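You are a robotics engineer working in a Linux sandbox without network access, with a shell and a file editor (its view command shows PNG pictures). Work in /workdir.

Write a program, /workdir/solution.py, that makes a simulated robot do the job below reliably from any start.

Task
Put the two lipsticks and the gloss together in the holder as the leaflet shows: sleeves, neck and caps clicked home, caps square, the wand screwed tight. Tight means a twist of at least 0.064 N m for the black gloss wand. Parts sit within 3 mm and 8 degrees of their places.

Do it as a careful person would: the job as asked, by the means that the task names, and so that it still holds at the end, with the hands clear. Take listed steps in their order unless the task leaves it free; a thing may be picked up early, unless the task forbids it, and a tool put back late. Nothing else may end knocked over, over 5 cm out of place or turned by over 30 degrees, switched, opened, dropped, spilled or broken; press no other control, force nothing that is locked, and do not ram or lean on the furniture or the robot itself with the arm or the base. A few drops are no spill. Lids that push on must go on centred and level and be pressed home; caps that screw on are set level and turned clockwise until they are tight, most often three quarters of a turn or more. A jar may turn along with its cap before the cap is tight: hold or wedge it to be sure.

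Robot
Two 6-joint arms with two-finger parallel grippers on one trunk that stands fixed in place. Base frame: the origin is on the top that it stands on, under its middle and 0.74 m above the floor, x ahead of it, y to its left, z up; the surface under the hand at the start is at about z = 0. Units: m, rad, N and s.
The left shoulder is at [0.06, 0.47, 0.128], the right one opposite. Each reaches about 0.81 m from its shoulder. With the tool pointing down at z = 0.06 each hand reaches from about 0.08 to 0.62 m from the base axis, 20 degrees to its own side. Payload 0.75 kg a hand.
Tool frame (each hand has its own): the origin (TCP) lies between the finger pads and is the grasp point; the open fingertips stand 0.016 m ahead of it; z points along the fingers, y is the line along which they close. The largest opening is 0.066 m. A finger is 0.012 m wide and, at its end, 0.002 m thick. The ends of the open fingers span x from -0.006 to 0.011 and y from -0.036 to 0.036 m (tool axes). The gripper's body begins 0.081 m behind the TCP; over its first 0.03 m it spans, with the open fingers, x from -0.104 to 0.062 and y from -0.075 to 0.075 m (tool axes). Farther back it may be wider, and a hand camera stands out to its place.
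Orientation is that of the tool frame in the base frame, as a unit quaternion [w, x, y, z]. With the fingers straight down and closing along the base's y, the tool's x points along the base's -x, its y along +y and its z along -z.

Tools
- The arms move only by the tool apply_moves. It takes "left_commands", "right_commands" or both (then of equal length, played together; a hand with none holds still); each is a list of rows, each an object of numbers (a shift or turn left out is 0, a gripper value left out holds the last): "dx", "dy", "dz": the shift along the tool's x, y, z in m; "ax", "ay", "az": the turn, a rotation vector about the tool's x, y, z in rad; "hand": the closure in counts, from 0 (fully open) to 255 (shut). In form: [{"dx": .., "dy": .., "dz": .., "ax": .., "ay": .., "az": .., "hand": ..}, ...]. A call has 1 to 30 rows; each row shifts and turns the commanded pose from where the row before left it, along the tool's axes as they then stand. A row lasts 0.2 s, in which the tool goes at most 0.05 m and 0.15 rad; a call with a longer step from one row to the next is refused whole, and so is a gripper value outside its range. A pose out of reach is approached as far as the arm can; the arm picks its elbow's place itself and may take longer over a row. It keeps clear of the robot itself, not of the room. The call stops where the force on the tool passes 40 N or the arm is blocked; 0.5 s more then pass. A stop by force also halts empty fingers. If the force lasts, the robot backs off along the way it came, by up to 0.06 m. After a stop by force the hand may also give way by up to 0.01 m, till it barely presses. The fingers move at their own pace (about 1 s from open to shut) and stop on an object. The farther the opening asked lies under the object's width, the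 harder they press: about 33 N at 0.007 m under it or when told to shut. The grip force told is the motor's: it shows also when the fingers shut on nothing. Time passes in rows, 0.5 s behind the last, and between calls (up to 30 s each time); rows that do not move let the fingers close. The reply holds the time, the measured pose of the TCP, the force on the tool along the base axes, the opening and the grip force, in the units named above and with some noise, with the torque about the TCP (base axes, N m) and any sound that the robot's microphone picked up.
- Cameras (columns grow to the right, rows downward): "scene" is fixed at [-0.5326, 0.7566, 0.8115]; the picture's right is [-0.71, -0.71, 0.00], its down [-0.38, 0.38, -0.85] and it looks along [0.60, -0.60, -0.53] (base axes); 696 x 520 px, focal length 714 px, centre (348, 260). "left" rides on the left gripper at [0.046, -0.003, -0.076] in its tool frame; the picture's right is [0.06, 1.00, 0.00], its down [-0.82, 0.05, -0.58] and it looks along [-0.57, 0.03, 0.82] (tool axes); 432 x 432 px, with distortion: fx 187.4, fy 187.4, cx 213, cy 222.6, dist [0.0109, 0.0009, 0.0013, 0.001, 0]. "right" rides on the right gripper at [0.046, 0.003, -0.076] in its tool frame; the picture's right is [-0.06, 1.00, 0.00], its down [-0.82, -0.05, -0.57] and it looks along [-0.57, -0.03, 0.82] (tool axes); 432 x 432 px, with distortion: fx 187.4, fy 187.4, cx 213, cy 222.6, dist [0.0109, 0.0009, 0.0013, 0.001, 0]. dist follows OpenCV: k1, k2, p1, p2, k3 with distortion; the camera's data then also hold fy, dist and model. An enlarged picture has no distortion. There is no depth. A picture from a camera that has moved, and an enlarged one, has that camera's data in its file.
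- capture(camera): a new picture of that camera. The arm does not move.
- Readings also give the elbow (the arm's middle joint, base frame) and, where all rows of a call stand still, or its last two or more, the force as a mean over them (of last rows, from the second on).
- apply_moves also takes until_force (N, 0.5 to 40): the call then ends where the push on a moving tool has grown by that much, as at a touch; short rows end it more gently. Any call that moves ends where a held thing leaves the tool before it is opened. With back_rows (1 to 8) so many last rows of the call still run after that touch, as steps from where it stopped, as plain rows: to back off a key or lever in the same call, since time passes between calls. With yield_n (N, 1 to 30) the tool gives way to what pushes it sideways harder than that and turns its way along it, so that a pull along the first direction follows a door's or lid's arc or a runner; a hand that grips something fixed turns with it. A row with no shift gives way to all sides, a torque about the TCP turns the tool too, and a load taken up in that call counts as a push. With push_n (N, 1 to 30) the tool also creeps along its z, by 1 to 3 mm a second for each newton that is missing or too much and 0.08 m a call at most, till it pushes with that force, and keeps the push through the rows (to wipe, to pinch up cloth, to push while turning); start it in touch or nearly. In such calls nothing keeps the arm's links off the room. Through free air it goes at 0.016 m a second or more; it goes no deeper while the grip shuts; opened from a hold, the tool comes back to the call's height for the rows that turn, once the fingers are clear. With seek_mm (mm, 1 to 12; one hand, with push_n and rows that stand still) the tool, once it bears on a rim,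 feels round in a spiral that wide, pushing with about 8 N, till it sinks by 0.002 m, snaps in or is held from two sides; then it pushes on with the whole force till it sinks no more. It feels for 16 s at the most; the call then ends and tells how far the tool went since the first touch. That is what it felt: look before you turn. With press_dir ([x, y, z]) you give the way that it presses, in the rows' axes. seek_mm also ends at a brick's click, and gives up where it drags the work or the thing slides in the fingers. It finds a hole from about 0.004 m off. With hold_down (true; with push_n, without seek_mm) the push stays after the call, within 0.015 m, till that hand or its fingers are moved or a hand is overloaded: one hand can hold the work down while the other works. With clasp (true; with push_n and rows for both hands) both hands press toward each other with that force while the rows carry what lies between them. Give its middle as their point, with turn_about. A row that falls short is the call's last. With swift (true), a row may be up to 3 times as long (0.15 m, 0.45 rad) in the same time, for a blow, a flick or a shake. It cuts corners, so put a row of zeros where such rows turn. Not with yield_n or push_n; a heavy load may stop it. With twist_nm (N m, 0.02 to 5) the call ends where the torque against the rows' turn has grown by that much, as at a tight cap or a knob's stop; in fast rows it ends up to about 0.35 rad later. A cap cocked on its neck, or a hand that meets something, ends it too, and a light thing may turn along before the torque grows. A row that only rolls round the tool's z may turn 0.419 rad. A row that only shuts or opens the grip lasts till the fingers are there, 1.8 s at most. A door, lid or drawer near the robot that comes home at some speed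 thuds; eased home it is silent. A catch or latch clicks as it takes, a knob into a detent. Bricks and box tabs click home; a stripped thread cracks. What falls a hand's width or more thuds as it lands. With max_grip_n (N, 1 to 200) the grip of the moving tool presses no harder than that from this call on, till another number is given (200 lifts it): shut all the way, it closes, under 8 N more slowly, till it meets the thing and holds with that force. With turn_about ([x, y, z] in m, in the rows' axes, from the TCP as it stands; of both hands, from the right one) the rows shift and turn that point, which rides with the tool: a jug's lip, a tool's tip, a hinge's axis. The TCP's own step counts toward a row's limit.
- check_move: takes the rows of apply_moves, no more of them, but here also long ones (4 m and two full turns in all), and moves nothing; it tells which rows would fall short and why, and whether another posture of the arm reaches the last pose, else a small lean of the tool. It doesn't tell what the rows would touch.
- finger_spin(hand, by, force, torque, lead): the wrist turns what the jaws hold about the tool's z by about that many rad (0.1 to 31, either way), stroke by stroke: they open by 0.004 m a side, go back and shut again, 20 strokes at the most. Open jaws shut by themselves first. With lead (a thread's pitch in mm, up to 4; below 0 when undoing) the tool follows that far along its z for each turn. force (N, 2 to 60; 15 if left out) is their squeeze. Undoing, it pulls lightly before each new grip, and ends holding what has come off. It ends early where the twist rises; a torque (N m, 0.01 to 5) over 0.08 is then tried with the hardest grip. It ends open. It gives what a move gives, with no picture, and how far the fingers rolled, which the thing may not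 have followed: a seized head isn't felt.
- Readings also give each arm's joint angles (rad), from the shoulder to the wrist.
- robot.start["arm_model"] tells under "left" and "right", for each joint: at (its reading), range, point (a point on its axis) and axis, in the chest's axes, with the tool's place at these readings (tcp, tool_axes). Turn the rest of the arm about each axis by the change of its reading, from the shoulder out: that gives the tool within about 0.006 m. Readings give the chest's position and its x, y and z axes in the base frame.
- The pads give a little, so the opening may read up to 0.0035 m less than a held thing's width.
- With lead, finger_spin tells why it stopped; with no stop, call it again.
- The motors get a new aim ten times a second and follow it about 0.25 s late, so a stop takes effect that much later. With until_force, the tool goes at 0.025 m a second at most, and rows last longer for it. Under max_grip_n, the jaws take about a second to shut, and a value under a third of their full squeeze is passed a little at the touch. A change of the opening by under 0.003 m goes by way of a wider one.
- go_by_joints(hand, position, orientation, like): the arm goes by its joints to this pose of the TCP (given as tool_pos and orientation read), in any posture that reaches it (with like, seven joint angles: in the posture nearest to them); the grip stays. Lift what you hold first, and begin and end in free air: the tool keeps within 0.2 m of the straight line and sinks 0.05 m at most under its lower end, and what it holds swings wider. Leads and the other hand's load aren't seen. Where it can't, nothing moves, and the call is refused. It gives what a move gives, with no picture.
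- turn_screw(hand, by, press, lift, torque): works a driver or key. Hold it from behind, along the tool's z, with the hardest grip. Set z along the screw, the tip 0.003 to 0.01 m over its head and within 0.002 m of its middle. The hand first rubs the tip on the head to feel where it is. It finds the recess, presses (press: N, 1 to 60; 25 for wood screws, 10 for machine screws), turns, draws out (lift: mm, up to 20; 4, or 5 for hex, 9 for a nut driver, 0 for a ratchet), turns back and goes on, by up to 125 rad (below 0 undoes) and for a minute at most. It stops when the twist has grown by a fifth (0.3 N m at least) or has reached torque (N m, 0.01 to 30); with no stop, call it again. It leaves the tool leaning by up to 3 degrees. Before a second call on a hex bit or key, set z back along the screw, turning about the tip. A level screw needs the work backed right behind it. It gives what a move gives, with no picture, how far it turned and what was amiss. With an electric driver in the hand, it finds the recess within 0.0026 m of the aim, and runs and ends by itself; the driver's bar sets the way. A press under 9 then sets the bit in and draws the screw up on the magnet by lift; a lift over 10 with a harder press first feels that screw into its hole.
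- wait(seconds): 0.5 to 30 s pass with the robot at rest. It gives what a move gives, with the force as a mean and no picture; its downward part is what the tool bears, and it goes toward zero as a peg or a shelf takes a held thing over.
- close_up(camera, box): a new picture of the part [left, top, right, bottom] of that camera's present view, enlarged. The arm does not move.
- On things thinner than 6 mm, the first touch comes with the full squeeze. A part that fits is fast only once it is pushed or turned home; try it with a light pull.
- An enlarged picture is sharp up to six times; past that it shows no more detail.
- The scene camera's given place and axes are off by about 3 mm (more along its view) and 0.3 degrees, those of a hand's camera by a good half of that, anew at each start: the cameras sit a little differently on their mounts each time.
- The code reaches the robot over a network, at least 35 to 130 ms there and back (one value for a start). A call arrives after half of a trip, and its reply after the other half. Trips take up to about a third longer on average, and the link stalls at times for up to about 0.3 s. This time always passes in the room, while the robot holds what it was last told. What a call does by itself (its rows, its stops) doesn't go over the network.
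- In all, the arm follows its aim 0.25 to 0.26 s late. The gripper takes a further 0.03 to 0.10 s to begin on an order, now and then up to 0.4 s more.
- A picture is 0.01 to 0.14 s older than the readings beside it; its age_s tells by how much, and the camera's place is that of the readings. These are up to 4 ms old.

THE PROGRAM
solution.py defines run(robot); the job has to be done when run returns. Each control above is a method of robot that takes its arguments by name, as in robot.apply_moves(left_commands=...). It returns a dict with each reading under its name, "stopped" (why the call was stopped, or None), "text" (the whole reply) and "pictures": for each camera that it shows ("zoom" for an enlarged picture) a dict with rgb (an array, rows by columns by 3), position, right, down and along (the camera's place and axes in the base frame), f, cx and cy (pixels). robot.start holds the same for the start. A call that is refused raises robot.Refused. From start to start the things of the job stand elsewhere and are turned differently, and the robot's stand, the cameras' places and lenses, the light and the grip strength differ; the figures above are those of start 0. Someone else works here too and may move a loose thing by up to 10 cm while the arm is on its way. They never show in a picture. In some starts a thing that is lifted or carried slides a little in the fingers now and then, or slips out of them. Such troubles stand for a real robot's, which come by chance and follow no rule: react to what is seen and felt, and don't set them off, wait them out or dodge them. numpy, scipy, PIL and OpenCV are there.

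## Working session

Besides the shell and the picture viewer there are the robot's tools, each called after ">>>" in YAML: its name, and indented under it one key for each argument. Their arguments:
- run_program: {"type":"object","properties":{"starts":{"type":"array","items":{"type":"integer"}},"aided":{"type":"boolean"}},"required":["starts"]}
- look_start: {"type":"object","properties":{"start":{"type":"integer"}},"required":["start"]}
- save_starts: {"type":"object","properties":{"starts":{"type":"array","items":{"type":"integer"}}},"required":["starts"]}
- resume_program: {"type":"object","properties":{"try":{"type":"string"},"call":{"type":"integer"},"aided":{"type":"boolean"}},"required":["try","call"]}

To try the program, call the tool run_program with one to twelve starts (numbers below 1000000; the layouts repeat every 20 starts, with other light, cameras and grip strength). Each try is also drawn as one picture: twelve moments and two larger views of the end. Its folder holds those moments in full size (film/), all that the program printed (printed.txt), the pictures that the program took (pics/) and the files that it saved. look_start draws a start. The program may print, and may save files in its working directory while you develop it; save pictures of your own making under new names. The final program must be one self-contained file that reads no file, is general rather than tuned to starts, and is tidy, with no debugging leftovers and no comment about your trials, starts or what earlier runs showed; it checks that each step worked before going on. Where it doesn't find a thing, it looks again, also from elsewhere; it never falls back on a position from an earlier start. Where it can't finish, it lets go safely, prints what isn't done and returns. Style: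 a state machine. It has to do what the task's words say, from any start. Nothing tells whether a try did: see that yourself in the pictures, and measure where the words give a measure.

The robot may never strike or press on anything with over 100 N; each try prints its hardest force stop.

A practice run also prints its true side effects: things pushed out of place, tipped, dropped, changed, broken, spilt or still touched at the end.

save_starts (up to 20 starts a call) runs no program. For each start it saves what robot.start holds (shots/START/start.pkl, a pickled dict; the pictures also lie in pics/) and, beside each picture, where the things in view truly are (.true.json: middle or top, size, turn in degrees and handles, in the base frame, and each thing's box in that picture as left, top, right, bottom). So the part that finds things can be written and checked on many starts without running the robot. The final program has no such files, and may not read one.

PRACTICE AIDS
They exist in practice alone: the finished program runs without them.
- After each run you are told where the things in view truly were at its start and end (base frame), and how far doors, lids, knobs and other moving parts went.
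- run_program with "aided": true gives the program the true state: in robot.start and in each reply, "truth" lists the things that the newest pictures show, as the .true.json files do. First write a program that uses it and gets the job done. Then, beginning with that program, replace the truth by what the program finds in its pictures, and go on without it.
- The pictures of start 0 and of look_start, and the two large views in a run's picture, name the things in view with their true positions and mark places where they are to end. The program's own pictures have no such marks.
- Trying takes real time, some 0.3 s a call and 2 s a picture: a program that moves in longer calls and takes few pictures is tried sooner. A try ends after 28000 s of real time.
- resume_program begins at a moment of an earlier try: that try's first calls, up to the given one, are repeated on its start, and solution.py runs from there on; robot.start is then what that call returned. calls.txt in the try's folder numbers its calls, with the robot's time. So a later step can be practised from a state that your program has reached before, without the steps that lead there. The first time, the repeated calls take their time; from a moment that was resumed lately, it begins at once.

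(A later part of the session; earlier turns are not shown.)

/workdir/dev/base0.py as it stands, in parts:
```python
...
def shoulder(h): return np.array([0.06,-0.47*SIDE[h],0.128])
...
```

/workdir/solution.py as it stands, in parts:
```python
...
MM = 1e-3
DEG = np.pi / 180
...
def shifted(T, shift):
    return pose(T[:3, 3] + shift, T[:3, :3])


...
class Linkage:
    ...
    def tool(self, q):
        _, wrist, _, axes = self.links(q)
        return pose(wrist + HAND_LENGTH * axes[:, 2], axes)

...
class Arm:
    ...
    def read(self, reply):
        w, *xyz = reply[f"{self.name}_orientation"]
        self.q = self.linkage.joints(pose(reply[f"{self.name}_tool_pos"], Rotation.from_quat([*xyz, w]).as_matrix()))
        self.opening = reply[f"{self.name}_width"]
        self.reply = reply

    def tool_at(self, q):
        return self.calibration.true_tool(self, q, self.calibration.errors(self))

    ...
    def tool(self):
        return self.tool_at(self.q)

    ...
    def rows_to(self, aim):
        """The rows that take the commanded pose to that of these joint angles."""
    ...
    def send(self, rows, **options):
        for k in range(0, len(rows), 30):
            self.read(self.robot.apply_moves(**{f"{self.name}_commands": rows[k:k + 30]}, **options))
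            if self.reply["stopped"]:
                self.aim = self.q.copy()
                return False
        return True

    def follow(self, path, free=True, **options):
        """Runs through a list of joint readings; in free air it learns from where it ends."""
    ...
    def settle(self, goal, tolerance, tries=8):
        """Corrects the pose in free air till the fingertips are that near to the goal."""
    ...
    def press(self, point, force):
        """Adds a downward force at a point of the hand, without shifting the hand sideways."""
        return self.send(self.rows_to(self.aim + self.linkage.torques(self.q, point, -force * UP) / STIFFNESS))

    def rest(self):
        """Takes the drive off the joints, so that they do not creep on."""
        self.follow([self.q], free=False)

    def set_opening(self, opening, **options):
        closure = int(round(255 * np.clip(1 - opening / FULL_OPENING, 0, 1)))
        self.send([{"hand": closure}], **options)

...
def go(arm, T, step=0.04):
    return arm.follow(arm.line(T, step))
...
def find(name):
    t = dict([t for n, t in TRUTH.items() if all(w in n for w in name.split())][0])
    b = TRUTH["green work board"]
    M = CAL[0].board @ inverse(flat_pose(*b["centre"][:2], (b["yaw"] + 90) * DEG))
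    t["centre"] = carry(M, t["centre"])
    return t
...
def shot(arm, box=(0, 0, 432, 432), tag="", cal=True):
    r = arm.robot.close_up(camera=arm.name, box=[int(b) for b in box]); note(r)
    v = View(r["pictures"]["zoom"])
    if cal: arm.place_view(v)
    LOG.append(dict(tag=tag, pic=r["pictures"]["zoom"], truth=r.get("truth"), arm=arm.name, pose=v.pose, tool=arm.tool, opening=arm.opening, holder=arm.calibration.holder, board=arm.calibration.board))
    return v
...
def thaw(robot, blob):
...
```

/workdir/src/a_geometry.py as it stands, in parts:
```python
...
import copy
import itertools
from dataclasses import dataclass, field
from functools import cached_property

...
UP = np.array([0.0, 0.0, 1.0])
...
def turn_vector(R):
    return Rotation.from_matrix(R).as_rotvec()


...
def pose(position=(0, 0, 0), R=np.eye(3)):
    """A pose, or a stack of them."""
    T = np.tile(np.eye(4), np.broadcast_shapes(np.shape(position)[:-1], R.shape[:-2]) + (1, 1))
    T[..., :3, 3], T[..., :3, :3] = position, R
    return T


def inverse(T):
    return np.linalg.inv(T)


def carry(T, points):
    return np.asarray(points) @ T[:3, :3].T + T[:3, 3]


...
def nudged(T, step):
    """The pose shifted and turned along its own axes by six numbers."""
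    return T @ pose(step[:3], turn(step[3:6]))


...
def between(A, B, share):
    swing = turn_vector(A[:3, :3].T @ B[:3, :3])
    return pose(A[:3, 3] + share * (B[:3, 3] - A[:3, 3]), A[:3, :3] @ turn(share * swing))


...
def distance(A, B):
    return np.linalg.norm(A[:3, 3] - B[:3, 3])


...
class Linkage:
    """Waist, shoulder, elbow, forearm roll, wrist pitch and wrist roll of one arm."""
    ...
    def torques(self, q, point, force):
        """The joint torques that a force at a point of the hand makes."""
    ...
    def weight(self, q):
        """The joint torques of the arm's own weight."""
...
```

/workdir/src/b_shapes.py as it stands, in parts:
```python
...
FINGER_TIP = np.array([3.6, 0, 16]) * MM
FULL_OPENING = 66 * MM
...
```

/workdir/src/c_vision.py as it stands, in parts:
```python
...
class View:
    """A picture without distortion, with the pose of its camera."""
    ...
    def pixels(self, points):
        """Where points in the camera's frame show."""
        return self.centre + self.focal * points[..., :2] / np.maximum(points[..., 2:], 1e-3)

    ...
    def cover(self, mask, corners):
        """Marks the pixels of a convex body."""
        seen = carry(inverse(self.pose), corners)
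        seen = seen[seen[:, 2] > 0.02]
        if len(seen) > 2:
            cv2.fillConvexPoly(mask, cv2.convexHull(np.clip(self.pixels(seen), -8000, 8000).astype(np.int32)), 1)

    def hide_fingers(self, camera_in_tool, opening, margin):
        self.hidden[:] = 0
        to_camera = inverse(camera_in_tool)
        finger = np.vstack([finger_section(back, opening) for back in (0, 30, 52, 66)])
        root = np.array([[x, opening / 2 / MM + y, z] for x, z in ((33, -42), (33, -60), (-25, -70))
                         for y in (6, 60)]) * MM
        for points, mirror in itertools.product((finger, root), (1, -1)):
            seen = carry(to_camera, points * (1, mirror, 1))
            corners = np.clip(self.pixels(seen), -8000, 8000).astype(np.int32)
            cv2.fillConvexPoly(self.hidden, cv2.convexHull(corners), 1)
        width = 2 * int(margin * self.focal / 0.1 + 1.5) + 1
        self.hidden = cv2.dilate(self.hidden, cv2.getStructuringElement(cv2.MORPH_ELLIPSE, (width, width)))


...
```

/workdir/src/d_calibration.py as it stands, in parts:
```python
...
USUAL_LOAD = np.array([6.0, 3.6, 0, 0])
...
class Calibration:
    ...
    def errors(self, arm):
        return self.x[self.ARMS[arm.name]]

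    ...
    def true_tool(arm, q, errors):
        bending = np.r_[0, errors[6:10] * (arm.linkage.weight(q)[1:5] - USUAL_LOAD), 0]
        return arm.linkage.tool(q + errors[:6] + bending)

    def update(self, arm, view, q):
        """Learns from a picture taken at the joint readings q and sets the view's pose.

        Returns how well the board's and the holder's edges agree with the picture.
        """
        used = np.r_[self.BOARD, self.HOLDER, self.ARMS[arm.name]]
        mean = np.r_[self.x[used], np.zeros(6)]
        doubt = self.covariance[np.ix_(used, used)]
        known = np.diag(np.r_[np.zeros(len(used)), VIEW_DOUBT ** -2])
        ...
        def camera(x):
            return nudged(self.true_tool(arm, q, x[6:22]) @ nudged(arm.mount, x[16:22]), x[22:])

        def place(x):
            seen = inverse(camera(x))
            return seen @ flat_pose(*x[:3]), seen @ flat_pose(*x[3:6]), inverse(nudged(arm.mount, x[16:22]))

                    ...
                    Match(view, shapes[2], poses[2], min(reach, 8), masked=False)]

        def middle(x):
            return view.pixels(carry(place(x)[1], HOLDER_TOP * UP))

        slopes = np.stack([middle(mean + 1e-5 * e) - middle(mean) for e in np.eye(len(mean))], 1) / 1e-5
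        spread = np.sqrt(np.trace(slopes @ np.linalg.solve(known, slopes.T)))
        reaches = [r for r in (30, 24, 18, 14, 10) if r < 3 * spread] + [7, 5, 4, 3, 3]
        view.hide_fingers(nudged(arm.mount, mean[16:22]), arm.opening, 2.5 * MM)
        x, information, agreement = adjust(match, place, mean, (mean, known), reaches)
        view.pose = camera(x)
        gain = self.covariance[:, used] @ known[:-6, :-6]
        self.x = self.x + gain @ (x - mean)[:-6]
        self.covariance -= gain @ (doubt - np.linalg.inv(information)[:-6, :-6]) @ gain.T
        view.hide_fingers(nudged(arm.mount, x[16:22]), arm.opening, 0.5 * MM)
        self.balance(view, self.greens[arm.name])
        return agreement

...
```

```bash
cd /workdir; for r in 012 014 015 016; do echo == $r; sed -n '/^def run/,$p' runs/${r}_start9/solution.py | tail -22 | cut -c1-220; cut -c1-200 runs/${r}_start9/printed.txt | grep -E "wand|pop|snap|spin" | head -40; done; tail -12 runs/011_start9/printed.txt | cut -c1-300
```

```text
== 012
    cal, arms, G = thaw(robot, BLOB); R = arms["right"]
    def state(tag):
        r = R.reply
        print(tag, "q6 %.1f lag %.2f" % (R.q[5] / DEG, (R.aim[5] - R.q[5]) / DEG), "Tz", r["right_ft_torque"][2], "Fz", r["right_ft_force"][2], "z %.1f" % (R.tool[2, 3] / MM), "w %.1f g %.1f" % (R.opening / MM, r["right_
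    def roll(a):
        R.send(R.rows_to(R.aim + [0, 0, 0, 0, 0, a * DEG]))
    def truth():
        shot(R, (113, 70, 313, 270), "spin", cal=False); t = find("gloss wand"); print("   wand", t["yaw"], t["foot_top_z"], "neck", find("wiper neck")["yaw"])
    R.press(R.tool[:3, 3], -4); state("start")
    R.set_opening(0.028); q = R.aim[5] / DEG; roll(-150 - q); state("back")
    R.set_opening(0, max_grip_n=8); state("shut"); truth()
    for k in range(11):
        roll(20); state("roll")
    truth()
    for k in range(12):
        roll(5); state("roll")
    truth()
    for grip in (14, 20, 200):
        R.set_opening(0.028); roll(-40); R.set_opening(0, max_grip_n=grip); state("shut")
        for k in range(8):
            roll(2 if k < 5 else 8); state("roll")
        truth()
   wand 89.0 [0.038, 0.126] neck -152.0
   wand 88.0 [0.038, 0.127] neck -153.0
   wand 84.0 [0.037, 0.128] neck -152.0
   wand 55.0 [0.038, 0.128] neck -152.0
roll q6 133.1 lag -45.15 Tz 0.09 Fz 4.2 z 116.8 w 18.3 g 16.8 ['heard: pop'] None
   wand 23.0 [0.039, 0.13] neck -159.0
   wand 61.0 [0.041, 0.131] neck -120.0
== 014
    def state(tag):
        r = R.reply
        print(tag, "q6 %.1f lag %.2f" % (R.q[5] / DEG, (R.aim[5] - R.q[5]) / DEG), "Tz", r["right_ft_torque"][2], "Fz", r["right_ft_force"][2], "z %.1f" % (R.tool[2, 3] / MM), "w %.1f g %.1f" % (R.opening / MM, r["right_
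    def roll(a):
        R.send(R.rows_to(R.aim + [0, 0, 0, 0, 0, a * DEG]))
    def truth():
        shot(R, (113, 70, 313, 270), "spin", cal=False); t = find("gloss wand"); print("   wand", t["yaw"], t["foot_top_z"], "neck", find("wiper neck")["yaw"], "tube", find("coral tube")["yaw"])
    R.rest()
    for stroke in range(4):
        R.set_opening(0.028); roll(-130 - R.aim[5] / DEG); R.set_opening(0, max_grip_n=8); state("shut")
        for k in range(13):
            roll(20)
            if R.reply["right_ft_torque"][2] > 0.09 or k == 12: state("roll"); truth()
            if R.reply["right_ft_torque"][2] > 0.09: break
        if k < 12: break
    for k in range(3): roll(4); state("more")
    truth()
    for grip in (14, 20, 200):
        R.set_opening(0.028); roll(-20 - R.aim[5] / DEG); R.set_opening(0, max_grip_n=grip); state("shut")
        for k in range(7):
            roll(1 if k < 4 else 5); state("roll")
        truth()
   wand -173.0 [0.037, 0.125] neck -154.0 tube 178.0
   wand -72.0 [0.036, 0.124] neck -154.0 tube 178.0
   wand -170.0 [0.035, 0.123] neck -154.0 tube 178.0
   wand 178.0 [0.035, 0.123] neck -154.0 tube 178.0
   wand 160.0 [0.035, 0.123] neck -155.0 tube 178.0
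   wand 142.0 [0.035, 0.123] neck -155.0 tube 178.0
   wand 124.0 [0.035, 0.123] neck -155.0 tube 178.0
== 015
    def state(tag):
        r = R.reply
        print(tag, "q6 %.1f lag %.2f" % (R.q[5] / DEG, (R.aim[5] - R.q[5]) / DEG), "Tz", r["right_ft_torque"][2], "Fz", r["right_ft_force"][2], "z %.1f" % (R.tool[2, 3] / MM), "w %.1f g %.1f" % (R.opening / MM, r["right_
    def roll(a):
        R.send(R.rows_to(R.aim + [0, 0, 0, 0, 0, a * DEG]))
    def truth():
        shot(R, (113, 70, 313, 270), "spin", cal=False); t = find("gloss wand"); print("   wand", t["yaw"], t["foot_top_z"], "neck", find("wiper neck")["yaw"], "tube", find("coral tube")["yaw"])
    R.rest()
    for stroke in range(7):
        R.set_opening(0.028); roll(-130 - R.aim[5] / DEG); R.set_opening(0, max_grip_n=8); state("shut")
        for k in range(13):
            roll(20)
            if R.reply["right_ft_torque"][2] > 0.105 or k == 12: state("roll"); truth()
            if R.reply["right_ft_torque"][2] > 0.13: break
        if k < 12: break
    for k in range(3): roll(4); state("more")
    truth()
    for grip in (14, 20, 200):
        R.set_opening(0.028); roll(-20 - R.aim[5] / DEG); R.set_opening(0, max_grip_n=grip); state("shut")
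        for k in range(7):
            roll(1 if k < 4 else 5); state("roll")
        truth()
   wand -173.0 [0.037, 0.125] neck -154.0 tube 178.0
   wand -72.0 [0.036, 0.125] neck -154.0 tube 178.0
   wand 96.0 [0.034, 0.123] neck -161.0 tube 178.0
   wand 62.0 [0.034, 0.123] neck 171.0 tube 178.0
   wand 48.0 [0.034, 0.123] neck 157.0 tube 178.0
   wand -24.0 [0.035, 0.125] neck 85.0 tube -180.0
   wand -172.0 [0.034, 0.123] neck -62.0 tube 178.0
   wand 32.0 [0.034, 0.123] neck 142.0 tube 178.0
   wand 22.0 [0.034, 0.123] neck 132.0 tube 178.0
   wand 11.0 [0.034, 0.123] neck 121.0 tube 178.0
   wand -7.0 [0.035, 0.123] neck 103.0 tube 178.0
   wand -24.0 [0.034, 0.122] neck 85.0 tube 178.0
   wand -42.0 [0.034, 0.123] neck 68.0 tube 178.0
== 016
def run(robot):
    cal, arms, G = thaw(robot, BLOB); R = arms["right"]; R.aim = R.q.copy()
    def state(tag):
        r = R.reply
        print(tag, "q6 %.1f" % (R.q[5] / DEG), "Tz", r["right_ft_torque"][2], "Fz", r["right_ft_force"][2], "z %.1f" % (R.tool[2, 3] / MM), "w %.1f" % (R.opening / MM), [l for l in r["text"].split("\n") if "heard" in l] 
    def roll(a):
        R.send(R.rows_to(R.aim + [0, 0, 0, 0, 0, a * DEG]))
    def truth():
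        shot(R, (113, 70, 313, 270), "spin", cal=False); t = find("gloss wand"); print("   wand", t["yaw"], "diff", (t["yaw"] - find("wiper neck")["yaw"]) % 360, "tube", find("coral tube")["yaw"])
    for push in (0, 10, 20):
        R.set_opening(0.028); roll(-120 - R.aim[5] / DEG); R.set_opening(0, max_grip_n=200); state("shut"); truth()
        if push: R.press(R.tool[:3, 3], push + 3); state("pressed"); truth()
        for tw in ((0.03, 0.03) if not push else ()) + (0.045, 0.064, 0.08, 0.1, 0.15):
            rows = sum((R.rows_to(R.aim + [0, 0, 0, 0, 0, 2 * DEG]) for _ in range(12)), [])
            R.send(rows, twist_nm=tw); state("twist %.3f" % tw); truth()
        if push: R.rest()
shut q6 -120.0 Tz -0.01 Fz 0.2 z 120.8 w 17.4      wand 151.0 diff 304.0 tube 179.0
twist 0.030 q6 -96.0 Tz 0.01 Fz 0.6 z 120.9 w 17.4      wand 128.0 diff 282.0 tube 178.0
twist 0.030 q6 -72.3 Tz 0.06 Fz 0.1 z 121.0 w 17.4      wand 104.0 diff 263.0 tube 178.0
twist 0.045 q6 -48.4 Tz 0.06 Fz 0.7 z 121.0 w 17.4      wand 80.0 diff 259.0 tube 178.0
twist 0.064 q6 -24.1 Tz 0.03 Fz 0.7 z 120.9 w 17.4      wand 56.0 diff 259.0 tube 178.0
twist 0.080 q6 -0.1 Tz 0.11 Fz 2.8 z 120.4 w 17.4      wand 32.0 diff 258.0 tube 178.0
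twist 0.100 q6 23.4 Tz 0.06 Fz 2.8 z 120.7 w 17.4      wand 9.0 diff 258.0 tube 178.0
twist 0.150 q6 47.3 Tz 0.1 Fz 2.0 z 120.6 w 17.4      wand -15.0 diff 258.0 tube 178.0
shut q6 -119.7 Tz 0.0 Fz 4.1 z 120.6 w 17.4      wand -14.0 diff 258.0 tube 179.0
pressed q6 -119.7 Tz 0.01 Fz 16.9 z 119.8 w 17.4      wand -14.0 diff 258.0 tube 179.0
twist 0.045 q6 -96.3 Tz 0.09 Fz 8.5 z 119.9 w 17.4      wand -37.0 diff 258.0 tube 178.0
twist 0.064 q6 -72.3 Tz 0.07 Fz 12.3 z 119.8 w 17.4      wand -61.0 diff 258.0 tube 178.0
twist 0.080 q6 -48.3 Tz 0.07 Fz 15.4 z 119.8 w 17.4      wand -85.0 diff 258.0 tube 178.0
twist 0.100 q6 -23.9 Tz 0.09 Fz 13.5 z 120.1 w 17.4      wand -110.0 diff 257.0 tube 178.0
twist 0.150 q6 -0.3 Tz 0.13 Fz 15.2 z 120.1 w 17.4      wand -133.0 diff 258.0 tube 178.0
shut q6 -119.7 Tz -0.01 Fz -0.3 z 124.2 w 17.4      wand -132.0 diff 258.0 tube 179.0
pressed q6 -119.7 Tz 0.04 Fz 18.2 z 123.2 w 17.4      wand -132.0 diff 258.0 tube 179.0
twist 0.045 q6 -96.7 Tz 0.07 Fz 13.0 z 123.2 w 17.4      wand -155.0 diff 258.0 tube 178.0
twist 0.064 q6 -72.5 Tz 0.09 Fz 19.0 z 123.1 w 17.4      wand -180.0 diff 257.0 tube 178.0
twist 0.080 q6 -48.6 Tz 0.04 Fz 12.0 z 123.1 w 17.3      wand 156.0 diff 257.0 tube 178.0
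twist 0.100 q6 -24.4 Tz 0.04 Fz 15.4 z 123.0 w 17.3      wand 132.0 diff 258.0 tube 178.0
twist 0.150 q6 -0.6 Tz 0.09 Fz 19.2 z 122.9 w 17.3      wand 108.0 diff 257.0 tube 178.0
spin tip [285.78 -66.94 103.34] w 30.0 g 0.1 F [-1.2, -1.0, 0.7] t 157.5 None ['fingers rolled: 1.501', 'strokes: 2']
[-0.03, -0.03, -0.02] [1.04, 0.393, 0.0, 1.386, 0.033, 1.368, 1.925]
gloss wand: [287.69 -69.99  81.  ] yaw -80.0 tilt 0 z [0.037, 0.125] wiper neck: [287.69 -69.99  87.  ] yaw -153.0 tilt 0 z [0.076, 0.098] coral tube: [287.69 -69.99  51.  ] yaw 178.0 tilt 0 z [0.018, 0.084]
spin tip [289.24 -65.9  104.18] w 17.6 g 14.4 F [0.0, -2.1, 0.1] t 184.7 the arm has no room for the strokes ['fingers rolled: 0.75', 'strokes: 4']
[0.24, -0.15, 0.04] [1.038, 0.393, 0.0, 1.382, 0.033, 1.37, 2.805]
gloss wand: [287.69 -69.99  81.  ] yaw -120.0 tilt 0 z [0.037, 0.125] wiper neck: [287.69 -69.99  87.  ] yaw -153.0 tilt 0 z [0.076, 0.098] coral tube: [287.69 -69.99  51.  ] yaw 178.0 tilt 0 z [0.018, 0.084]
spin tip [291.45 -67.24 104.41] w 17.7 g 15.4 F [2.6, 5.3, 2.8] t 221.9 the arm has no room for the strokes ['fingers rolled: 0.925', 'strokes: 4']
[-0.24, 0.1, 0.01] [1.028, 0.394, 0.0, 1.381, 0.047, 1.374, 3.061]
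gloss wand: [288.69 -69.99  81.  ] yaw -170.0 tilt 1 z [0.037, 0.125] wiper neck: [288.69 -69.99  87.  ] yaw -153.0 tilt 1 z [0.076, 0.099] coral tube: [288.69 -69.99  51.  ] yaw 178.0 tilt 1 z [0.018, 0.084]
spin tip [289.91 -65.37 105.16] w 17.6 g 15.6 F [1.5, 1.0, 0.3] t 257.8 the arm has no room for the strokes ['fingers rolled: 0.07', 'strokes: 4']
[0.12, -0.11, 0.03] [1.031, 0.394, 0.0, 1.377, 0.045, 1.372, 2.782]
gloss wand: [287.69 -69.99  81.  ] yaw -170.0 tilt 1 z [0.037, 0.125] wiper neck: [288.69 -69.99  87.  ] yaw -152.0 tilt 1 z [0.076, 0.098] coral tube: [287.69 -69.99  51.  ] yaw 178.0 tilt 1 z [0.018, 0.084]
```

```bash
cd /workdir; for r in 011 014 015 016 017; do echo == $r; ls runs/${r}_start9; wc -l runs/${r}_start9/calls.txt; head -3 runs/${r}_start9/calls.txt | cut -c1-200; done; grep -n "finger_spin\|wait" runs/017_start9/calls.txt | cut -c1-150; grep -n "wait" runs/01[2456]_start9/calls.txt | cut -c1-150;  grep -c . runs/017_start9/solution.py; grep -n "^BLOB" runs/017_start9/solution.py | cut -c1-60; cat runs/016_start9/printed.txt | head -3
```

```text
== 011
calls.txt
film
film.png
log.pkl
pics
printed.txt
solution.py
state.pkl
126 runs/011_start9/calls.txt
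1 6.1 s apply_moves
2 8.3 s apply_moves
3 8.4 s close_up
== 014
calls.txt
film
film.png
pics
printed.txt
solution.py
199 runs/014_start9/calls.txt
1 6.1 s apply_moves
2 8.3 s apply_moves
3 8.4 s close_up
== 015
calls.txt
film
film.png
pics
printed.txt
solution.py
268 runs/015_start9/calls.txt
1 6.1 s apply_moves
2 8.3 s apply_moves
3 8.4 s close_up
== 016
calls.txt
film
film.png
pics
printed.txt
solution.py
216 runs/016_start9/calls.txt
1 6.1 s apply_moves
2 8.3 s apply_moves
3 8.4 s close_up
== 017
calls.txt
film
film.png
log.pkl
pics
printed.txt
solution.py
207 runs/017_start9/calls.txt
1 6.1 s apply_moves
2 8.3 s apply_moves
3 8.4 s close_up
116:116 128.5 s wait
164:164 201.0 s wait
168:168 220.9 s finger_spin
runs/012_start9/calls.txt:116:116 128.5 s wait
runs/014_start9/calls.txt:116:116 128.5 s wait
runs/015_start9/calls.txt:116:116 128.5 s wait
runs/016_start9/calls.txt:116:116 128.5 s wait
runs/016_start9/calls.txt:164:164 201.0 s wait
604
718:BLOB=b'gASVYDsAAAAAAAB9lCiMAXiUjBZudW1weS5fY29yZS5tdWx0a
shut q6 -120.0 Tz -0.01 Fz 0.2 z 120.8 w 17.4      wand 151.0 diff 304.0 tube 179.0
twist 0.030 q6 -96.0 Tz 0.01 Fz 0.6 z 120.9 w 17.4      wand 128.0 diff 282.0 tube 178.0
twist 0.030 q6 -72.3 Tz 0.06 Fz 0.1 z 121.0 w 17.4      wand 104.0 diff 263.0 tube 178.0
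```

```bash
cd /workdir; python3 - <<'E'
s=open('runs/017_start9/solution.py').read()
i=s.index('def run(robot):'); j=s.index('BLOB=')
print(i,j,len(s))
blob=s[j:s.index('\n',j)+1]
base=s[:i].replace(blob,'')
open('dev/base17.py','w').write(base+blob)
E
cat > dev/ex12.py <<'E'
def run(robot):
    cal, arms, G = thaw(robot, BLOB); R = arms["right"]; R.aim = R.q.copy(); L = arms["left"]
    def state(tag):
        r = R.reply
        print(tag, "q6 %.0f" % (R.q[5] / DEG), "Tz", r["right_ft_torque"][2], "Fz", r["right_ft_force"][2], "z %.1f" % (R.tool[2, 3] / MM), [l for l in r["text"].split("\n") if not l.startswith(("left", "right", "time", "chest", "stop"))] or "", (r["stopped"] or "")[:60], end=" ")
    def roll(a):
        R.send(R.rows_to(R.aim + [0, 0, 0, 0, 0, a * DEG]))
    def truth():
        shot(R, (113, 70, 313, 270), "spin", cal=False); t = find("gloss wand"); print(" wand", t["yaw"], "diff", (t["yaw"] - find("wiper neck")["yaw"]) % 360, t["foot_top_z"])
    home = R.q.copy(); home[5] = -100 * DEG
    def regrip():
        R.set_opening(0.028); R.follow([home]); R.settle(R.tool_at(home), 0.4 * MM, 3); R.set_opening(0, max_grip_n=200)
    for tq in (0.08, 0.08, 0.1, 0.15):
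        regrip()
        r = robot.finger_spin(hand="right", by=3, force=20, torque=tq, lead=2); R.read(r); R.aim = R.q.copy(); state("finger_spin %.2f" % tq); truth()
    for step, tw, push in ((0.05, 0.064, 0), (0.1, 0.08, 0), (0.1, 0.064, 4), (0.2, 0.1, 4), (0.2, 0.08, 4), (0.3, 0.1, 4), (0.4, 0.12, 4), (0.4, 0.1, 4), (0.4, 0.3, 4)):
        regrip()
        if push: R.press(R.tool[:3, 3], push + 3)
        n = min(30, int(2.0 / step))
        R.aim[5] += n * step
        R.send([{"az": step}] * n, twist_nm=tw); state("step %.2f twist %.3f push %d" % (step, tw, push)); truth()
    R.set_opening(0.028); truth()
E
cat dev/base17.py dev/ex12.py > solution.py; python3 -m py_compile solution.py
```

```text
52965 32672 54625
```

>>> resume_program:
  try: "017_start9"
  call: 163
  aided: true

```text
start 9: the program ran to its end; ended at 444 s after 114 calls; force stops 0; side effects: none; picture: runs/022_start9/film.png
truly, at the start (base frame, m): garnet lipstick case middle [0.188, 0.07, 0.02], turned -36.0 degrees; garnet lipstick bullet middle [0.444, 0.023, 0.018], turned 106.0 degrees; petal lipstick case middle [0.383, -0.012, 0.02], turned -32.0 degrees; petal lipstick bullet middle [0.381, -0.084, 0.026], turned 132.0 degrees; coral gloss tube middle [0.365, -0.273, 0.041], turned 158.0 degrees; gold twist sleeve middle [0.416, 0.268, 0.024], turned 42.0 degrees; garnet lipstick cap middle [0.396, 0.107, 0.034], turned -46.0 degrees; silver twist sleeve middle [0.407, 0.048, 0.032], turned -87.0 degrees; petal lipstick cap middle [0.191, 0.121, 0.034], turned 122.0 degrees; white wiper neck middle [0.436, -0.017, 0.011], turned -164.0 degrees; black gloss wand middle [0.38, -0.225, 0.06], turned 90.0 degrees; steel lipstick holder middle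 [0.29, -0.01, 0.019], turned -90.0 degrees; green work board middle [0.3, -0.01, 0.035], turned -90.0 degrees; lip set leaflet middle [0.565, -0.01, 0.133], turned -90.0 degrees; white wash cloth middle [0.255, -0.442, 0.019]
truly, at the end (base frame, m): garnet lipstick case middle [0.188, 0.07, 0.02], turned -36.0 degrees; garnet lipstick bullet middle [0.444, 0.023, 0.018], turned 106.0 degrees; petal lipstick case middle [0.383, -0.012, 0.02], turned -32.0 degrees; petal lipstick bullet middle [0.381, -0.084, 0.026], turned 132.0 degrees; coral gloss tube middle [0.29, -0.068, 0.051], turned 178.0 degrees; gold twist sleeve middle [0.416, 0.268, 0.024], turned 42.0 degrees; garnet lipstick cap middle [0.396, 0.107, 0.034], turned -46.0 degrees; silver twist sleeve middle [0.407, 0.048, 0.032], turned -87.0 degrees; petal lipstick cap middle [0.191, 0.121, 0.034], turned 122.0 degrees; white wiper neck middle [0.29, -0.068, 0.087], turned -45.0 degrees; black gloss wand middle [0.29, -0.068, 0.078], turned -164.0 degrees; steel lipstick holder middle [0.29, -0.01, 0.019], turned -90.0 degrees; green work board middle [0.3, -0.01, 0.035], turned -90.0 degrees; lip set leaflet middle [0.565, -0.01, 0.133], turned -90.0 degrees; white wash cloth middle [0.255, -0.442, 0.019]
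finger_spin 0.08 q6 24 Tz -0.03 Fz 1.2 z 123.3 ['fingers rolled: 1.728', 'strokes: 3'] the twist at the wrist rose to the torque asked for  wand 51.0 diff 242.0 [0.034, 0.122]
finger_spin 0.08 q6 -49 Tz 0.01 Fz 1.3 z 123.7 ['fingers rolled: 0.436', 'strokes: 2'] the twist at the wrist rose to the torque asked for  wand 27.0 diff 241.0 [0.034, 0.122]
finger_spin 0.10 q6 108 Tz 0.07 Fz 0.0 z 124.0 ['fingers rolled: 2.531', 'strokes: 7'] the arm has no room for the strokes  wand -109.0 diff 242.0 [0.034, 0.123]
finger_spin 0.15 q6 71 Tz 0.01 Fz -3.0 z 121.2 ['fingers rolled: 3.002', 'strokes: 2']   wand 98.0 diff 241.0 [0.034, 0.122]
step 0.05 twist 0.064 push 0 q6 -15 Tz 0.03 Fz -0.3 z 123.4 ['heard: pop']   wand 13.0 diff 242.0 [0.035, 0.124]
step 0.10 twist 0.080 push 0 q6 14 Tz 0.03 Fz 0.8 z 119.1    wand -100.0 diff 241.0 [0.035, 0.123]
step 0.10 twist 0.064 push 4 q6 14 Tz 0.07 Fz 2.8 z 117.9    wand 148.0 diff 241.0 [0.034, 0.122]
step 0.20 twist 0.100 push 4 q6 14 Tz 0.1 Fz 8.3 z 120.5    wand 34.0 diff 241.0 [0.034, 0.122]
step 0.20 twist 0.080 push 4 q6 14 Tz 0.07 Fz 9.9 z 121.5    wand -80.0 diff 241.0 [0.034, 0.122]
step 0.30 twist 0.100 push 4 q6 3 Tz 0.1 Fz 8.4 z 120.2    wand 177.0 diff 241.0 [0.034, 0.122]
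step 0.40 twist 0.120 push 4 q6 14 Tz 0.02 Fz 1.1 z 119.5    wand 64.0 diff 242.0 [0.034, 0.122]
step 0.40 twist 0.100 push 4 q6 14 Tz 0.09 Fz 10.8 z 121.0    wand -50.0 diff 241.0 [0.034, 0.122]
step 0.40 twist 0.300 push 4 q6 14 Tz 0.06 Fz 3.5 z 120.2    wand -164.0 diff 241.0 [0.034, 0.122]
 wand -164.0 diff 241.0 [0.034, 0.122]
```

```bash
cd /workdir; grep -n "close_up" runs/022_start9/calls.txt | tail -15 | tr '\n' ';'
cat > dev/ex12.py <<'E'
def run(robot):
    cal, arms, G = thaw(robot, BLOB); R = arms["right"]; R.aim = R.q.copy(); L = arms["left"]
    def state(tag):
        r = R.reply
        print(tag, "q6 %.0f" % (R.q[5] / DEG), "F", r["right_ft_force"], "z %.1f" % (R.tool[2, 3] / MM), [l for l in r["text"].split("\n") if not l.startswith(("left", "right", "time", "chest", "stop"))] or "", (r["stopped"] or "")[:60])
    def truth():
        shot(R, (113, 70, 313, 270), "spin", cal=False); t = find("gloss wand"); print(" wand", t["yaw"], "diff", (t["yaw"] - find("wiper neck")["yaw"]) % 360, t["foot_top_z"], find("wiper neck")["foot_top_z"], find("coral tube")["foot_top_z"])
    truth()
    for k in range(5): R.press(R.tool[:3, 3], 5); state("press")
    truth(); R.rest()
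    go(R, shifted(R.tool, (0, 0, 0.006))); state("up"); truth()
    for k in range(5): R.press(R.tool[:3, 3], 5); state("press")
    truth(); R.rest()
    go(R, shifted(R.tool, (0, 0, 0.006))); state("up"); truth()
E
cat dev/base17.py dev/ex12.py > solution.py; python3 -m py_compile solution.py
```

```text
152:152 180.5 s close_up;172:172 223.9 s close_up;180:180 245.1 s close_up;188:188 299.1 s close_up;196:196 320.5 s close_up;204:204 340.7 s close_up;212:212 353.2 s close_up;221:221 367.1 s close_up;230:230 381.3 s close_up;239:239 395.8 s close_up;248:248 408.6 s close_up;257:257 419.8 s close_up;266:266 431.6 s close_up;275:275 443.0 s close_up;277:277 444.2 s close_up;
```

>>> resume_program:
  try: "022_start9"
  call: 204
  aided: true

```text
start 9: the program ran to its end; ended at 359 s after 20 calls; force stops 0; side effects: gloss wand is still touched; picture: runs/023_start9/film.png
truly, at the start (base frame, m): garnet lipstick case middle [0.188, 0.07, 0.02], turned -36.0 degrees; garnet lipstick bullet middle [0.444, 0.023, 0.018], turned 106.0 degrees; petal lipstick case middle [0.383, -0.012, 0.02], turned -32.0 degrees; petal lipstick bullet middle [0.381, -0.084, 0.026], turned 132.0 degrees; coral gloss tube middle [0.365, -0.273, 0.041], turned 158.0 degrees; gold twist sleeve middle [0.416, 0.268, 0.024], turned 42.0 degrees; garnet lipstick cap middle [0.396, 0.107, 0.034], turned -46.0 degrees; silver twist sleeve middle [0.407, 0.048, 0.032], turned -87.0 degrees; petal lipstick cap middle [0.191, 0.121, 0.034], turned 122.0 degrees; white wiper neck middle [0.436, -0.017, 0.011], turned -164.0 degrees; black gloss wand middle [0.38, -0.225, 0.06], turned 90.0 degrees; steel lipstick holder middle [0.29, -0.01, 0.019], turned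 -90.0 degrees; green work board middle [0.3, -0.01, 0.035], turned -90.0 degrees; lip set leaflet middle [0.565, -0.01, 0.133], turned -90.0 degrees; white wash cloth middle [0.255, -0.442, 0.019]
truly, at the end (base frame, m): garnet lipstick case middle [0.188, 0.07, 0.02], turned -36.0 degrees; garnet lipstick bullet middle [0.444, 0.023, 0.018], turned 106.0 degrees; petal lipstick case middle [0.383, -0.012, 0.02], turned -32.0 degrees; petal lipstick bullet middle [0.381, -0.084, 0.026], turned 132.0 degrees; coral gloss tube middle [0.29, -0.068, 0.051], turned -180.0 degrees; gold twist sleeve middle [0.416, 0.268, 0.024], turned 42.0 degrees; garnet lipstick cap middle [0.396, 0.107, 0.034], turned -46.0 degrees; silver twist sleeve middle [0.407, 0.048, 0.032], turned -87.0 degrees; petal lipstick cap middle [0.191, 0.121, 0.034], turned 122.0 degrees; white wiper neck middle [0.291, -0.073, 0.101], turned 99.0 degrees; black gloss wand middle [0.291, -0.072, 0.092], turned -19.0 degrees; steel lipstick holder middle [0.29, -0.01, 0.019], turned -90.0 degrees; green work board middle [0.3, -0.01, 0.035], turned -90.0 degrees; lip set leaflet middle [0.565, -0.01, 0.133], turned -90.0 degrees; white wash cloth middle [0.255, -0.442, 0.019]
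 wand -20.0 diff 242.0 [0.034, 0.122] [0.076, 0.098] [0.018, 0.084]
press q6 -89 F [-0.2, 2.0, 5.5] z 117.2  
press q6 -89 F [1.9, 4.5, 11.4] z 116.9  
press q6 -89 F [-0.8, 1.0, 12.7] z 116.5  
press q6 -89 F [5.4, 11.1, 22.5] z 115.3  
press q6 -89 F [1.8, 5.1, 22.5] z 114.9  
 wand -19.0 diff 241.0 [0.033, 0.122] [0.075, 0.098] [0.018, 0.084]
up q6 -88 F [0.3, 0.5, -7.1] z 126.6  
 wand -19.0 diff 242.0 [0.045, 0.134] [0.087, 0.11] [0.018, 0.084]
press q6 -88 F [4.2, 7.3, -0.3] z 127.4  
press q6 -88 F [5.7, 8.1, 2.6] z 125.3  
press q6 -88 F [-1.2, -1.1, -0.5] z 124.9  
press q6 -88 F [0.7, 1.1, 7.0] z 123.1  
press q6 -88 F [2.5, 5.2, 11.2] z 122.9  
 wand -19.0 diff 242.0 [0.041, 0.13] [0.083, 0.106] [0.018, 0.084]
up q6 -88 F [0.2, 1.3, -5.8] z 128.2  
 wand -19.0 diff 242.0 [0.047, 0.136] [0.089, 0.112] [0.018, 0.084]
```

```bash
cd /workdir; grep -E '<<<|silver|\?' /tmp/t12a.txt | tail -32; cat > src/e_arm.py <<'E'


# ---------------------------------------------------------------------------- arms

SAG = np.array([0, 0.19, 0.12, 0.4, 0, 0]) * DEG  # per N m of the arm's weight
FRICTION = np.array([0.13, 0.4, 0.24, 0.08, 0.1, 0.12]) * DEG
LOAD_FRICTION = np.array([0, 0.07, 0, 0, 0, 0]) * DEG  # per N m
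STIFFNESS = np.array([55, 265, 227, 10.4, 37, 10.4])  # N m per rad
FINE = np.array([0.05, 0.06, 0.06, 0.15, 0.15, 0.25]) * DEG
PICTURE_SIZE = 432


class Stopped(Exception):
    """The robot ended a move early."""


class Arm:
    """One arm, steered in true poses, with its joints' sag and friction allowed for."""

    def __init__(self, robot, name, calibration):
        self.robot, self.name, self.calibration = robot, name, calibration
        model = robot.start["arm_model"][name]
        chest = np.array(robot.start["chest position"])
        self.linkage = Linkage(np.round(chest, 3) + model["point"][1])
        self.side = np.sign(self.linkage.shoulder[1])
        u, _, vt = np.linalg.svd(np.array(model["tool_axes"]).T)
        self.lens = View(robot.start["pictures"][name])
        self.mount = inverse(pose(chest + model["tcp"], u @ vt)) @ self.lens.pose
        self.trim = np.eye(4)  # what the last picture showed beyond the calibration
        self.sounds = []
        self.read(robot.start)
        self.aim = self.q.copy()

    def read(self, reply):
        w, *xyz = reply[f"{self.name}_orientation"]
        self.q = self.linkage.joints(pose(reply[f"{self.name}_tool_pos"], Rotation.from_quat([*xyz, w]).as_matrix()))
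        self.opening = reply[f"{self.name}_width"]
        self.upward_force = reply[f"{self.name}_ft_force"][2]
        self.sounds += re.findall(r"snap|pop", str(reply.get("heard", "")))
        self.reply = reply
        if reply["stopped"]:
            self.aim = self.q.copy()

    @property
    def tool(self):
        return self.trim @ self.calibration.true_tool(self, self.q, self.calibration.errors(self))

    @property
    def offsets(self):
        return self.calibration.errors(self)[:6]

    @property
    def camera_in_tool(self):
        return nudged(self.mount, self.calibration.errors(self)[10:])

    def joints(self, T):
        """The readings at which the tool truly has that pose."""
        q = self.linkage.joints(inverse(self.trim) @ T) - self.offsets
        q[1:5] -= self.calibration.errors(self)[6:10] * (self.linkage.weight(q)[1:5] - USUAL_LOAD)
        return q

    def rest_band(self, q):
        """The middle and half width of the range, off their aim, in which the joints come to rest."""
        load = self.linkage.weight(q)
        return SAG * load, FRICTION + LOAD_FRICTION * np.abs(load)

    def rows_to(self, aim):
        """The rows that take the commanded pose to that of these joint angles."""
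        for count in itertools.count(int(np.abs(aim - self.aim).max() / 0.145) + 1):
            poses = self.linkage.tool(np.linspace(self.aim, aim, count + 1))
            steps = inverse(poses[:-1]) @ poses[1:]
            steps = np.c_[steps[:, :3, 3], turn_vector(steps[:, :3, :3])]
            if (np.linalg.norm(steps.reshape(-1, 2, 3), axis=2) < (0.049, 0.148)).all():
                self.aim = aim
                return [dict(zip(("dx", "dy", "dz", "ax", "ay", "az"), step)) for step in steps.tolist()]

    def send(self, rows, **options):
        for k in range(0, len(rows), 30):
            self.read(self.robot.apply_moves(**{f"{self.name}_commands": rows[k:k + 30]}, **options))
            if self.reply["stopped"]:
                raise Stopped(self.reply["stopped"])

    def follow(self, path, learn=True):
        """Runs through a list of joint readings, and learns from where it ends."""
        rows, last, expected = [], self.q, self.q
        for q in path:
            sag, friction = self.rest_band(q)
            aim = q - sag + friction * np.clip((q - last) / (2 * FINE), -1, 1)
            expected = np.clip(expected, aim + sag - friction, aim + sag + friction)
            rows += self.rows_to(aim)
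            last = q
        self.send(rows)
        if learn:
            self.aim = self.aim + 0.8 * (self.q - expected)

    def move(self, goal, step=0.012):
        """Goes to a pose in a straight line, easing in and out."""
        start = self.tool
        swing = np.linalg.norm(turn_vector(start[:3, :3].T @ goal[:3, :3]))
        count = int(1.5 * max(distance(start, goal) / step, swing / 0.12)) + 1
        shares = (1 - np.cos(np.linspace(0, np.pi, count + 1)[1:])) / 2
        self.follow([self.joints(between(start, goal, share)) for share in shares])

    def eased(self, path, step=0.04):
        """Joint readings along a path, one for each row, easing in and out."""
        path = np.array(path)
        shifts = np.linalg.norm(np.diff(self.linkage.tool(path)[:, :3, 3], axis=0), axis=1)
        rows = np.r_[0, np.maximum(shifts / step, np.abs(np.diff(path, axis=0)).max(1) / 0.12).cumsum()]
        shares = np.linspace(0, 1, int(np.ceil(1.25 * rows[-1])) + 1)[1:]
        shares -= np.sin(2 * np.pi * shares) / (8 * np.pi)
        return np.stack([np.interp(shares * rows[-1], rows, column) for column in path.T], 1)

    def miss(self, goal, point):
        """How far a point of the hand, or one a finger's length from it, is off its place."""
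        error = inverse(goal) @ self.tool
        return max(np.linalg.norm(carry(error, point) - point), 0.05 * np.linalg.norm(turn_vector(error[:3, :3])))

    def settle(self, goal, tolerance, point=FINGER_TIP, tries=4):
        """Corrects the pose in free air till a point of the hand is that near to its place."""
        for _ in range(tries):
            if self.miss(goal, point) > tolerance:
                self.follow([self.joints(goal)])

    def press(self, point, force):
        """Adds a downward force at a point of the hand, without shifting the hand sideways."""
        self.send(self.rows_to(self.aim + self.linkage.torques(self.q, point, -force * UP) / STIFFNESS))

    def rest(self):
        """Takes the drive off the joints, so that they do not creep on."""
        self.follow([self.q], learn=False)

    def set_opening(self, opening):
        self.send([{"hand": int(round(255 * np.clip(1 - opening / FULL_OPENING, 0, 1)))}])

    def photograph(self, bodies, box=(0, 0, PICTURE_SIZE, PICTURE_SIZE)):
        """A view from the hand's camera, placed by the board where the bodies don't hide it."""
        view = View(self.robot.close_up(camera=self.name, box=[int(b) for b in box])["pictures"]["zoom"])
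        return self.place_view(view, bodies)

    def place_view(self, view, bodies=()):
        q = self.linkage.joints(view.pose @ inverse(self.mount))
        view.agreement = self.calibration.update(self, view, q, bodies)
        self.trim = view.pose @ inverse(self.calibration.true_tool(self, q, self.calibration.errors(self)) @ self.camera_in_tool)
        return view

    def look_at(self, point, bodies, half=70):
        """A whole view to place the hand by, then an enlarged one of a point, which it returns."""
        self.photograph(bodies)
        pixel = self.lens.pixels(carry(inverse(self.tool @ self.camera_in_tool), point)).clip(half, PICTURE_SIZE - half)
        return self.photograph(bodies, (*(pixel - half), *(pixel + half)))
E
python3 - <<'E'
p='/workdir/src/a_geometry.py'; s=open(p).read()
s=s.replace("import itertools\n","import itertools\nimport re\n")
open(p,'w').write(s)
p='/workdir/src/d_calibration.py'; s=open(p).read()
s=s.replace("def update(self, arm, view, q):","def update(self, arm, view, q, bodies):")
s=s.replace('''        view.hide_fingers(nudged(arm.mount, mean[16:22]), arm.opening, 2.5 * MM)
''','''        view.pose = camera(mean)
        view.hide_fingers(nudged(arm.mount, mean[16:22]), arm.opening, 2.5 * MM, bodies)
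''')
open(p,'w').write(s)
p='/workdir/src/c_vision.py'; s=open(p).read()
s=s.replace('''    def hide_fingers(self, camera_in_tool, opening, margin):
        self.hidden[:] = 0
''','''    def hide_fingers(self, camera_in_tool, opening, margin, bodies=()):
        """Marks the pixels of the hand's own fingers, and of other bodies, as hidden."""
        self.hidden[:] = 0
        for corners in bodies:
            self.cover(self.hidden, corners)
''')
open(p,'w').write(s)
E
```

```text
215 garnet lipstick case     tilt  90 score 0.45 false 0.08 d 2.0 ang   1 margin 33 <<< 
215 silver twist sleeve      tilt   0 score 0.22 false 0.07 d 0.2 ang   0 margin 118  
216 silver twist sleeve      tilt   0 score 0.22 false 0.10 d 0.2 ang   0 margin 110  
214 coral gloss tube         tilt  90 score 0.94 false 0.30 d 0.7 ang   0 margin 3  ?
214 silver twist sleeve      tilt   0 score 0.35 false 0.03 d 0.2 ang   0 margin 148  
214 white wiper neck         tilt   0 score 0.57 false 0.00 d 0.2 ang   2 margin 0  ?
206 silver twist sleeve      tilt   0 score 0.30 false 0.05 d 0.2 ang   1 margin 141  
206 white wiper neck         tilt 105 score 0.26 false 0.00 d 1.5 ang  15 margin 32 <<< 
200 silver twist sleeve      tilt   0 score 0.30 false 0.05 d 0.8 ang   1 margin 119  
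200 white wiper neck         tilt   0 score 0.62 false 0.00 d 0.8 ang 178 margin 2  ?
201 coral gloss tube         tilt  90 score 0.89 false 0.20 d 0.5 ang   1 margin 10  ?
201 silver twist sleeve      tilt  90 score 0.58 false 0.10 d 0.3 ang   1 margin 49  
201 white wiper neck         tilt   0 score 0.67 false 0.00 d 0.2 ang   3 margin 4  ?
202 silver twist sleeve      tilt   0 score 0.40 false 0.04 d 0.3 ang   0 margin 134  
204 petal lipstick case      tilt  90 score 0.71 false 0.02 d 0.6 ang 178 margin 2  ?
204 silver twist sleeve      tilt   0 score 0.47 false 0.03 d 0.7 ang   0 margin 182  
204 white wiper neck         tilt   0 score 0.50 false 0.00 d 0.2 ang 175 margin 5  ?
205 silver twist sleeve      tilt   0 score 0.32 false 0.00 d 0.1 ang   0 margin 175  
207 silver twist sleeve      tilt   0 score 0.32 false 0.08 d 0.3 ang   0 margin 131  
207 garnet lipstick cap      tilt  90 score 0.67 false 0.05 d 0.4 ang   1 margin 5  ?
209 silver twist sleeve      tilt   0 score 0.29 false 0.02 d 0.2 ang   0 margin 128  
211 silver twist sleeve      tilt   0 score 0.39 false 0.05 d 0.1 ang   0 margin 160  
211 white wiper neck         tilt   0 score 0.53 false 0.00 d 0.2 ang 176 margin 5  ?
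212 silver twist sleeve      tilt  90 score 0.62 false 0.09 d 0.6 ang   1 margin 23  
212 white wiper neck         tilt   0 score 0.50 false 0.00 d 0.2 ang   3 margin 6  ?
213 silver twist sleeve      tilt   0 score 0.30 false 0.00 d 0.1 ang   1 margin 123  
213 white wiper neck         tilt   0 score 0.52 false 0.00 d 0.4 ang 178 margin 3  ?
217 silver twist sleeve      tilt   0 score 0.36 false 0.09 d 0.4 ang   2 margin 107  
218 silver twist sleeve      tilt   0 score 0.34 false 0.08 d 0.3 ang   0 margin 148  
218 garnet lipstick cap      tilt   0 score 0.72 false 0.00 d 15.5 ang   1 margin 90 <<< 
219 silver twist sleeve      tilt   0 score 0.29 false 0.07 d 0.3 ang   1 margin 148  
219 white wiper neck         tilt   0 score 0.65 false 0.00 d 0.1 ang   2 margin 7  ?
```

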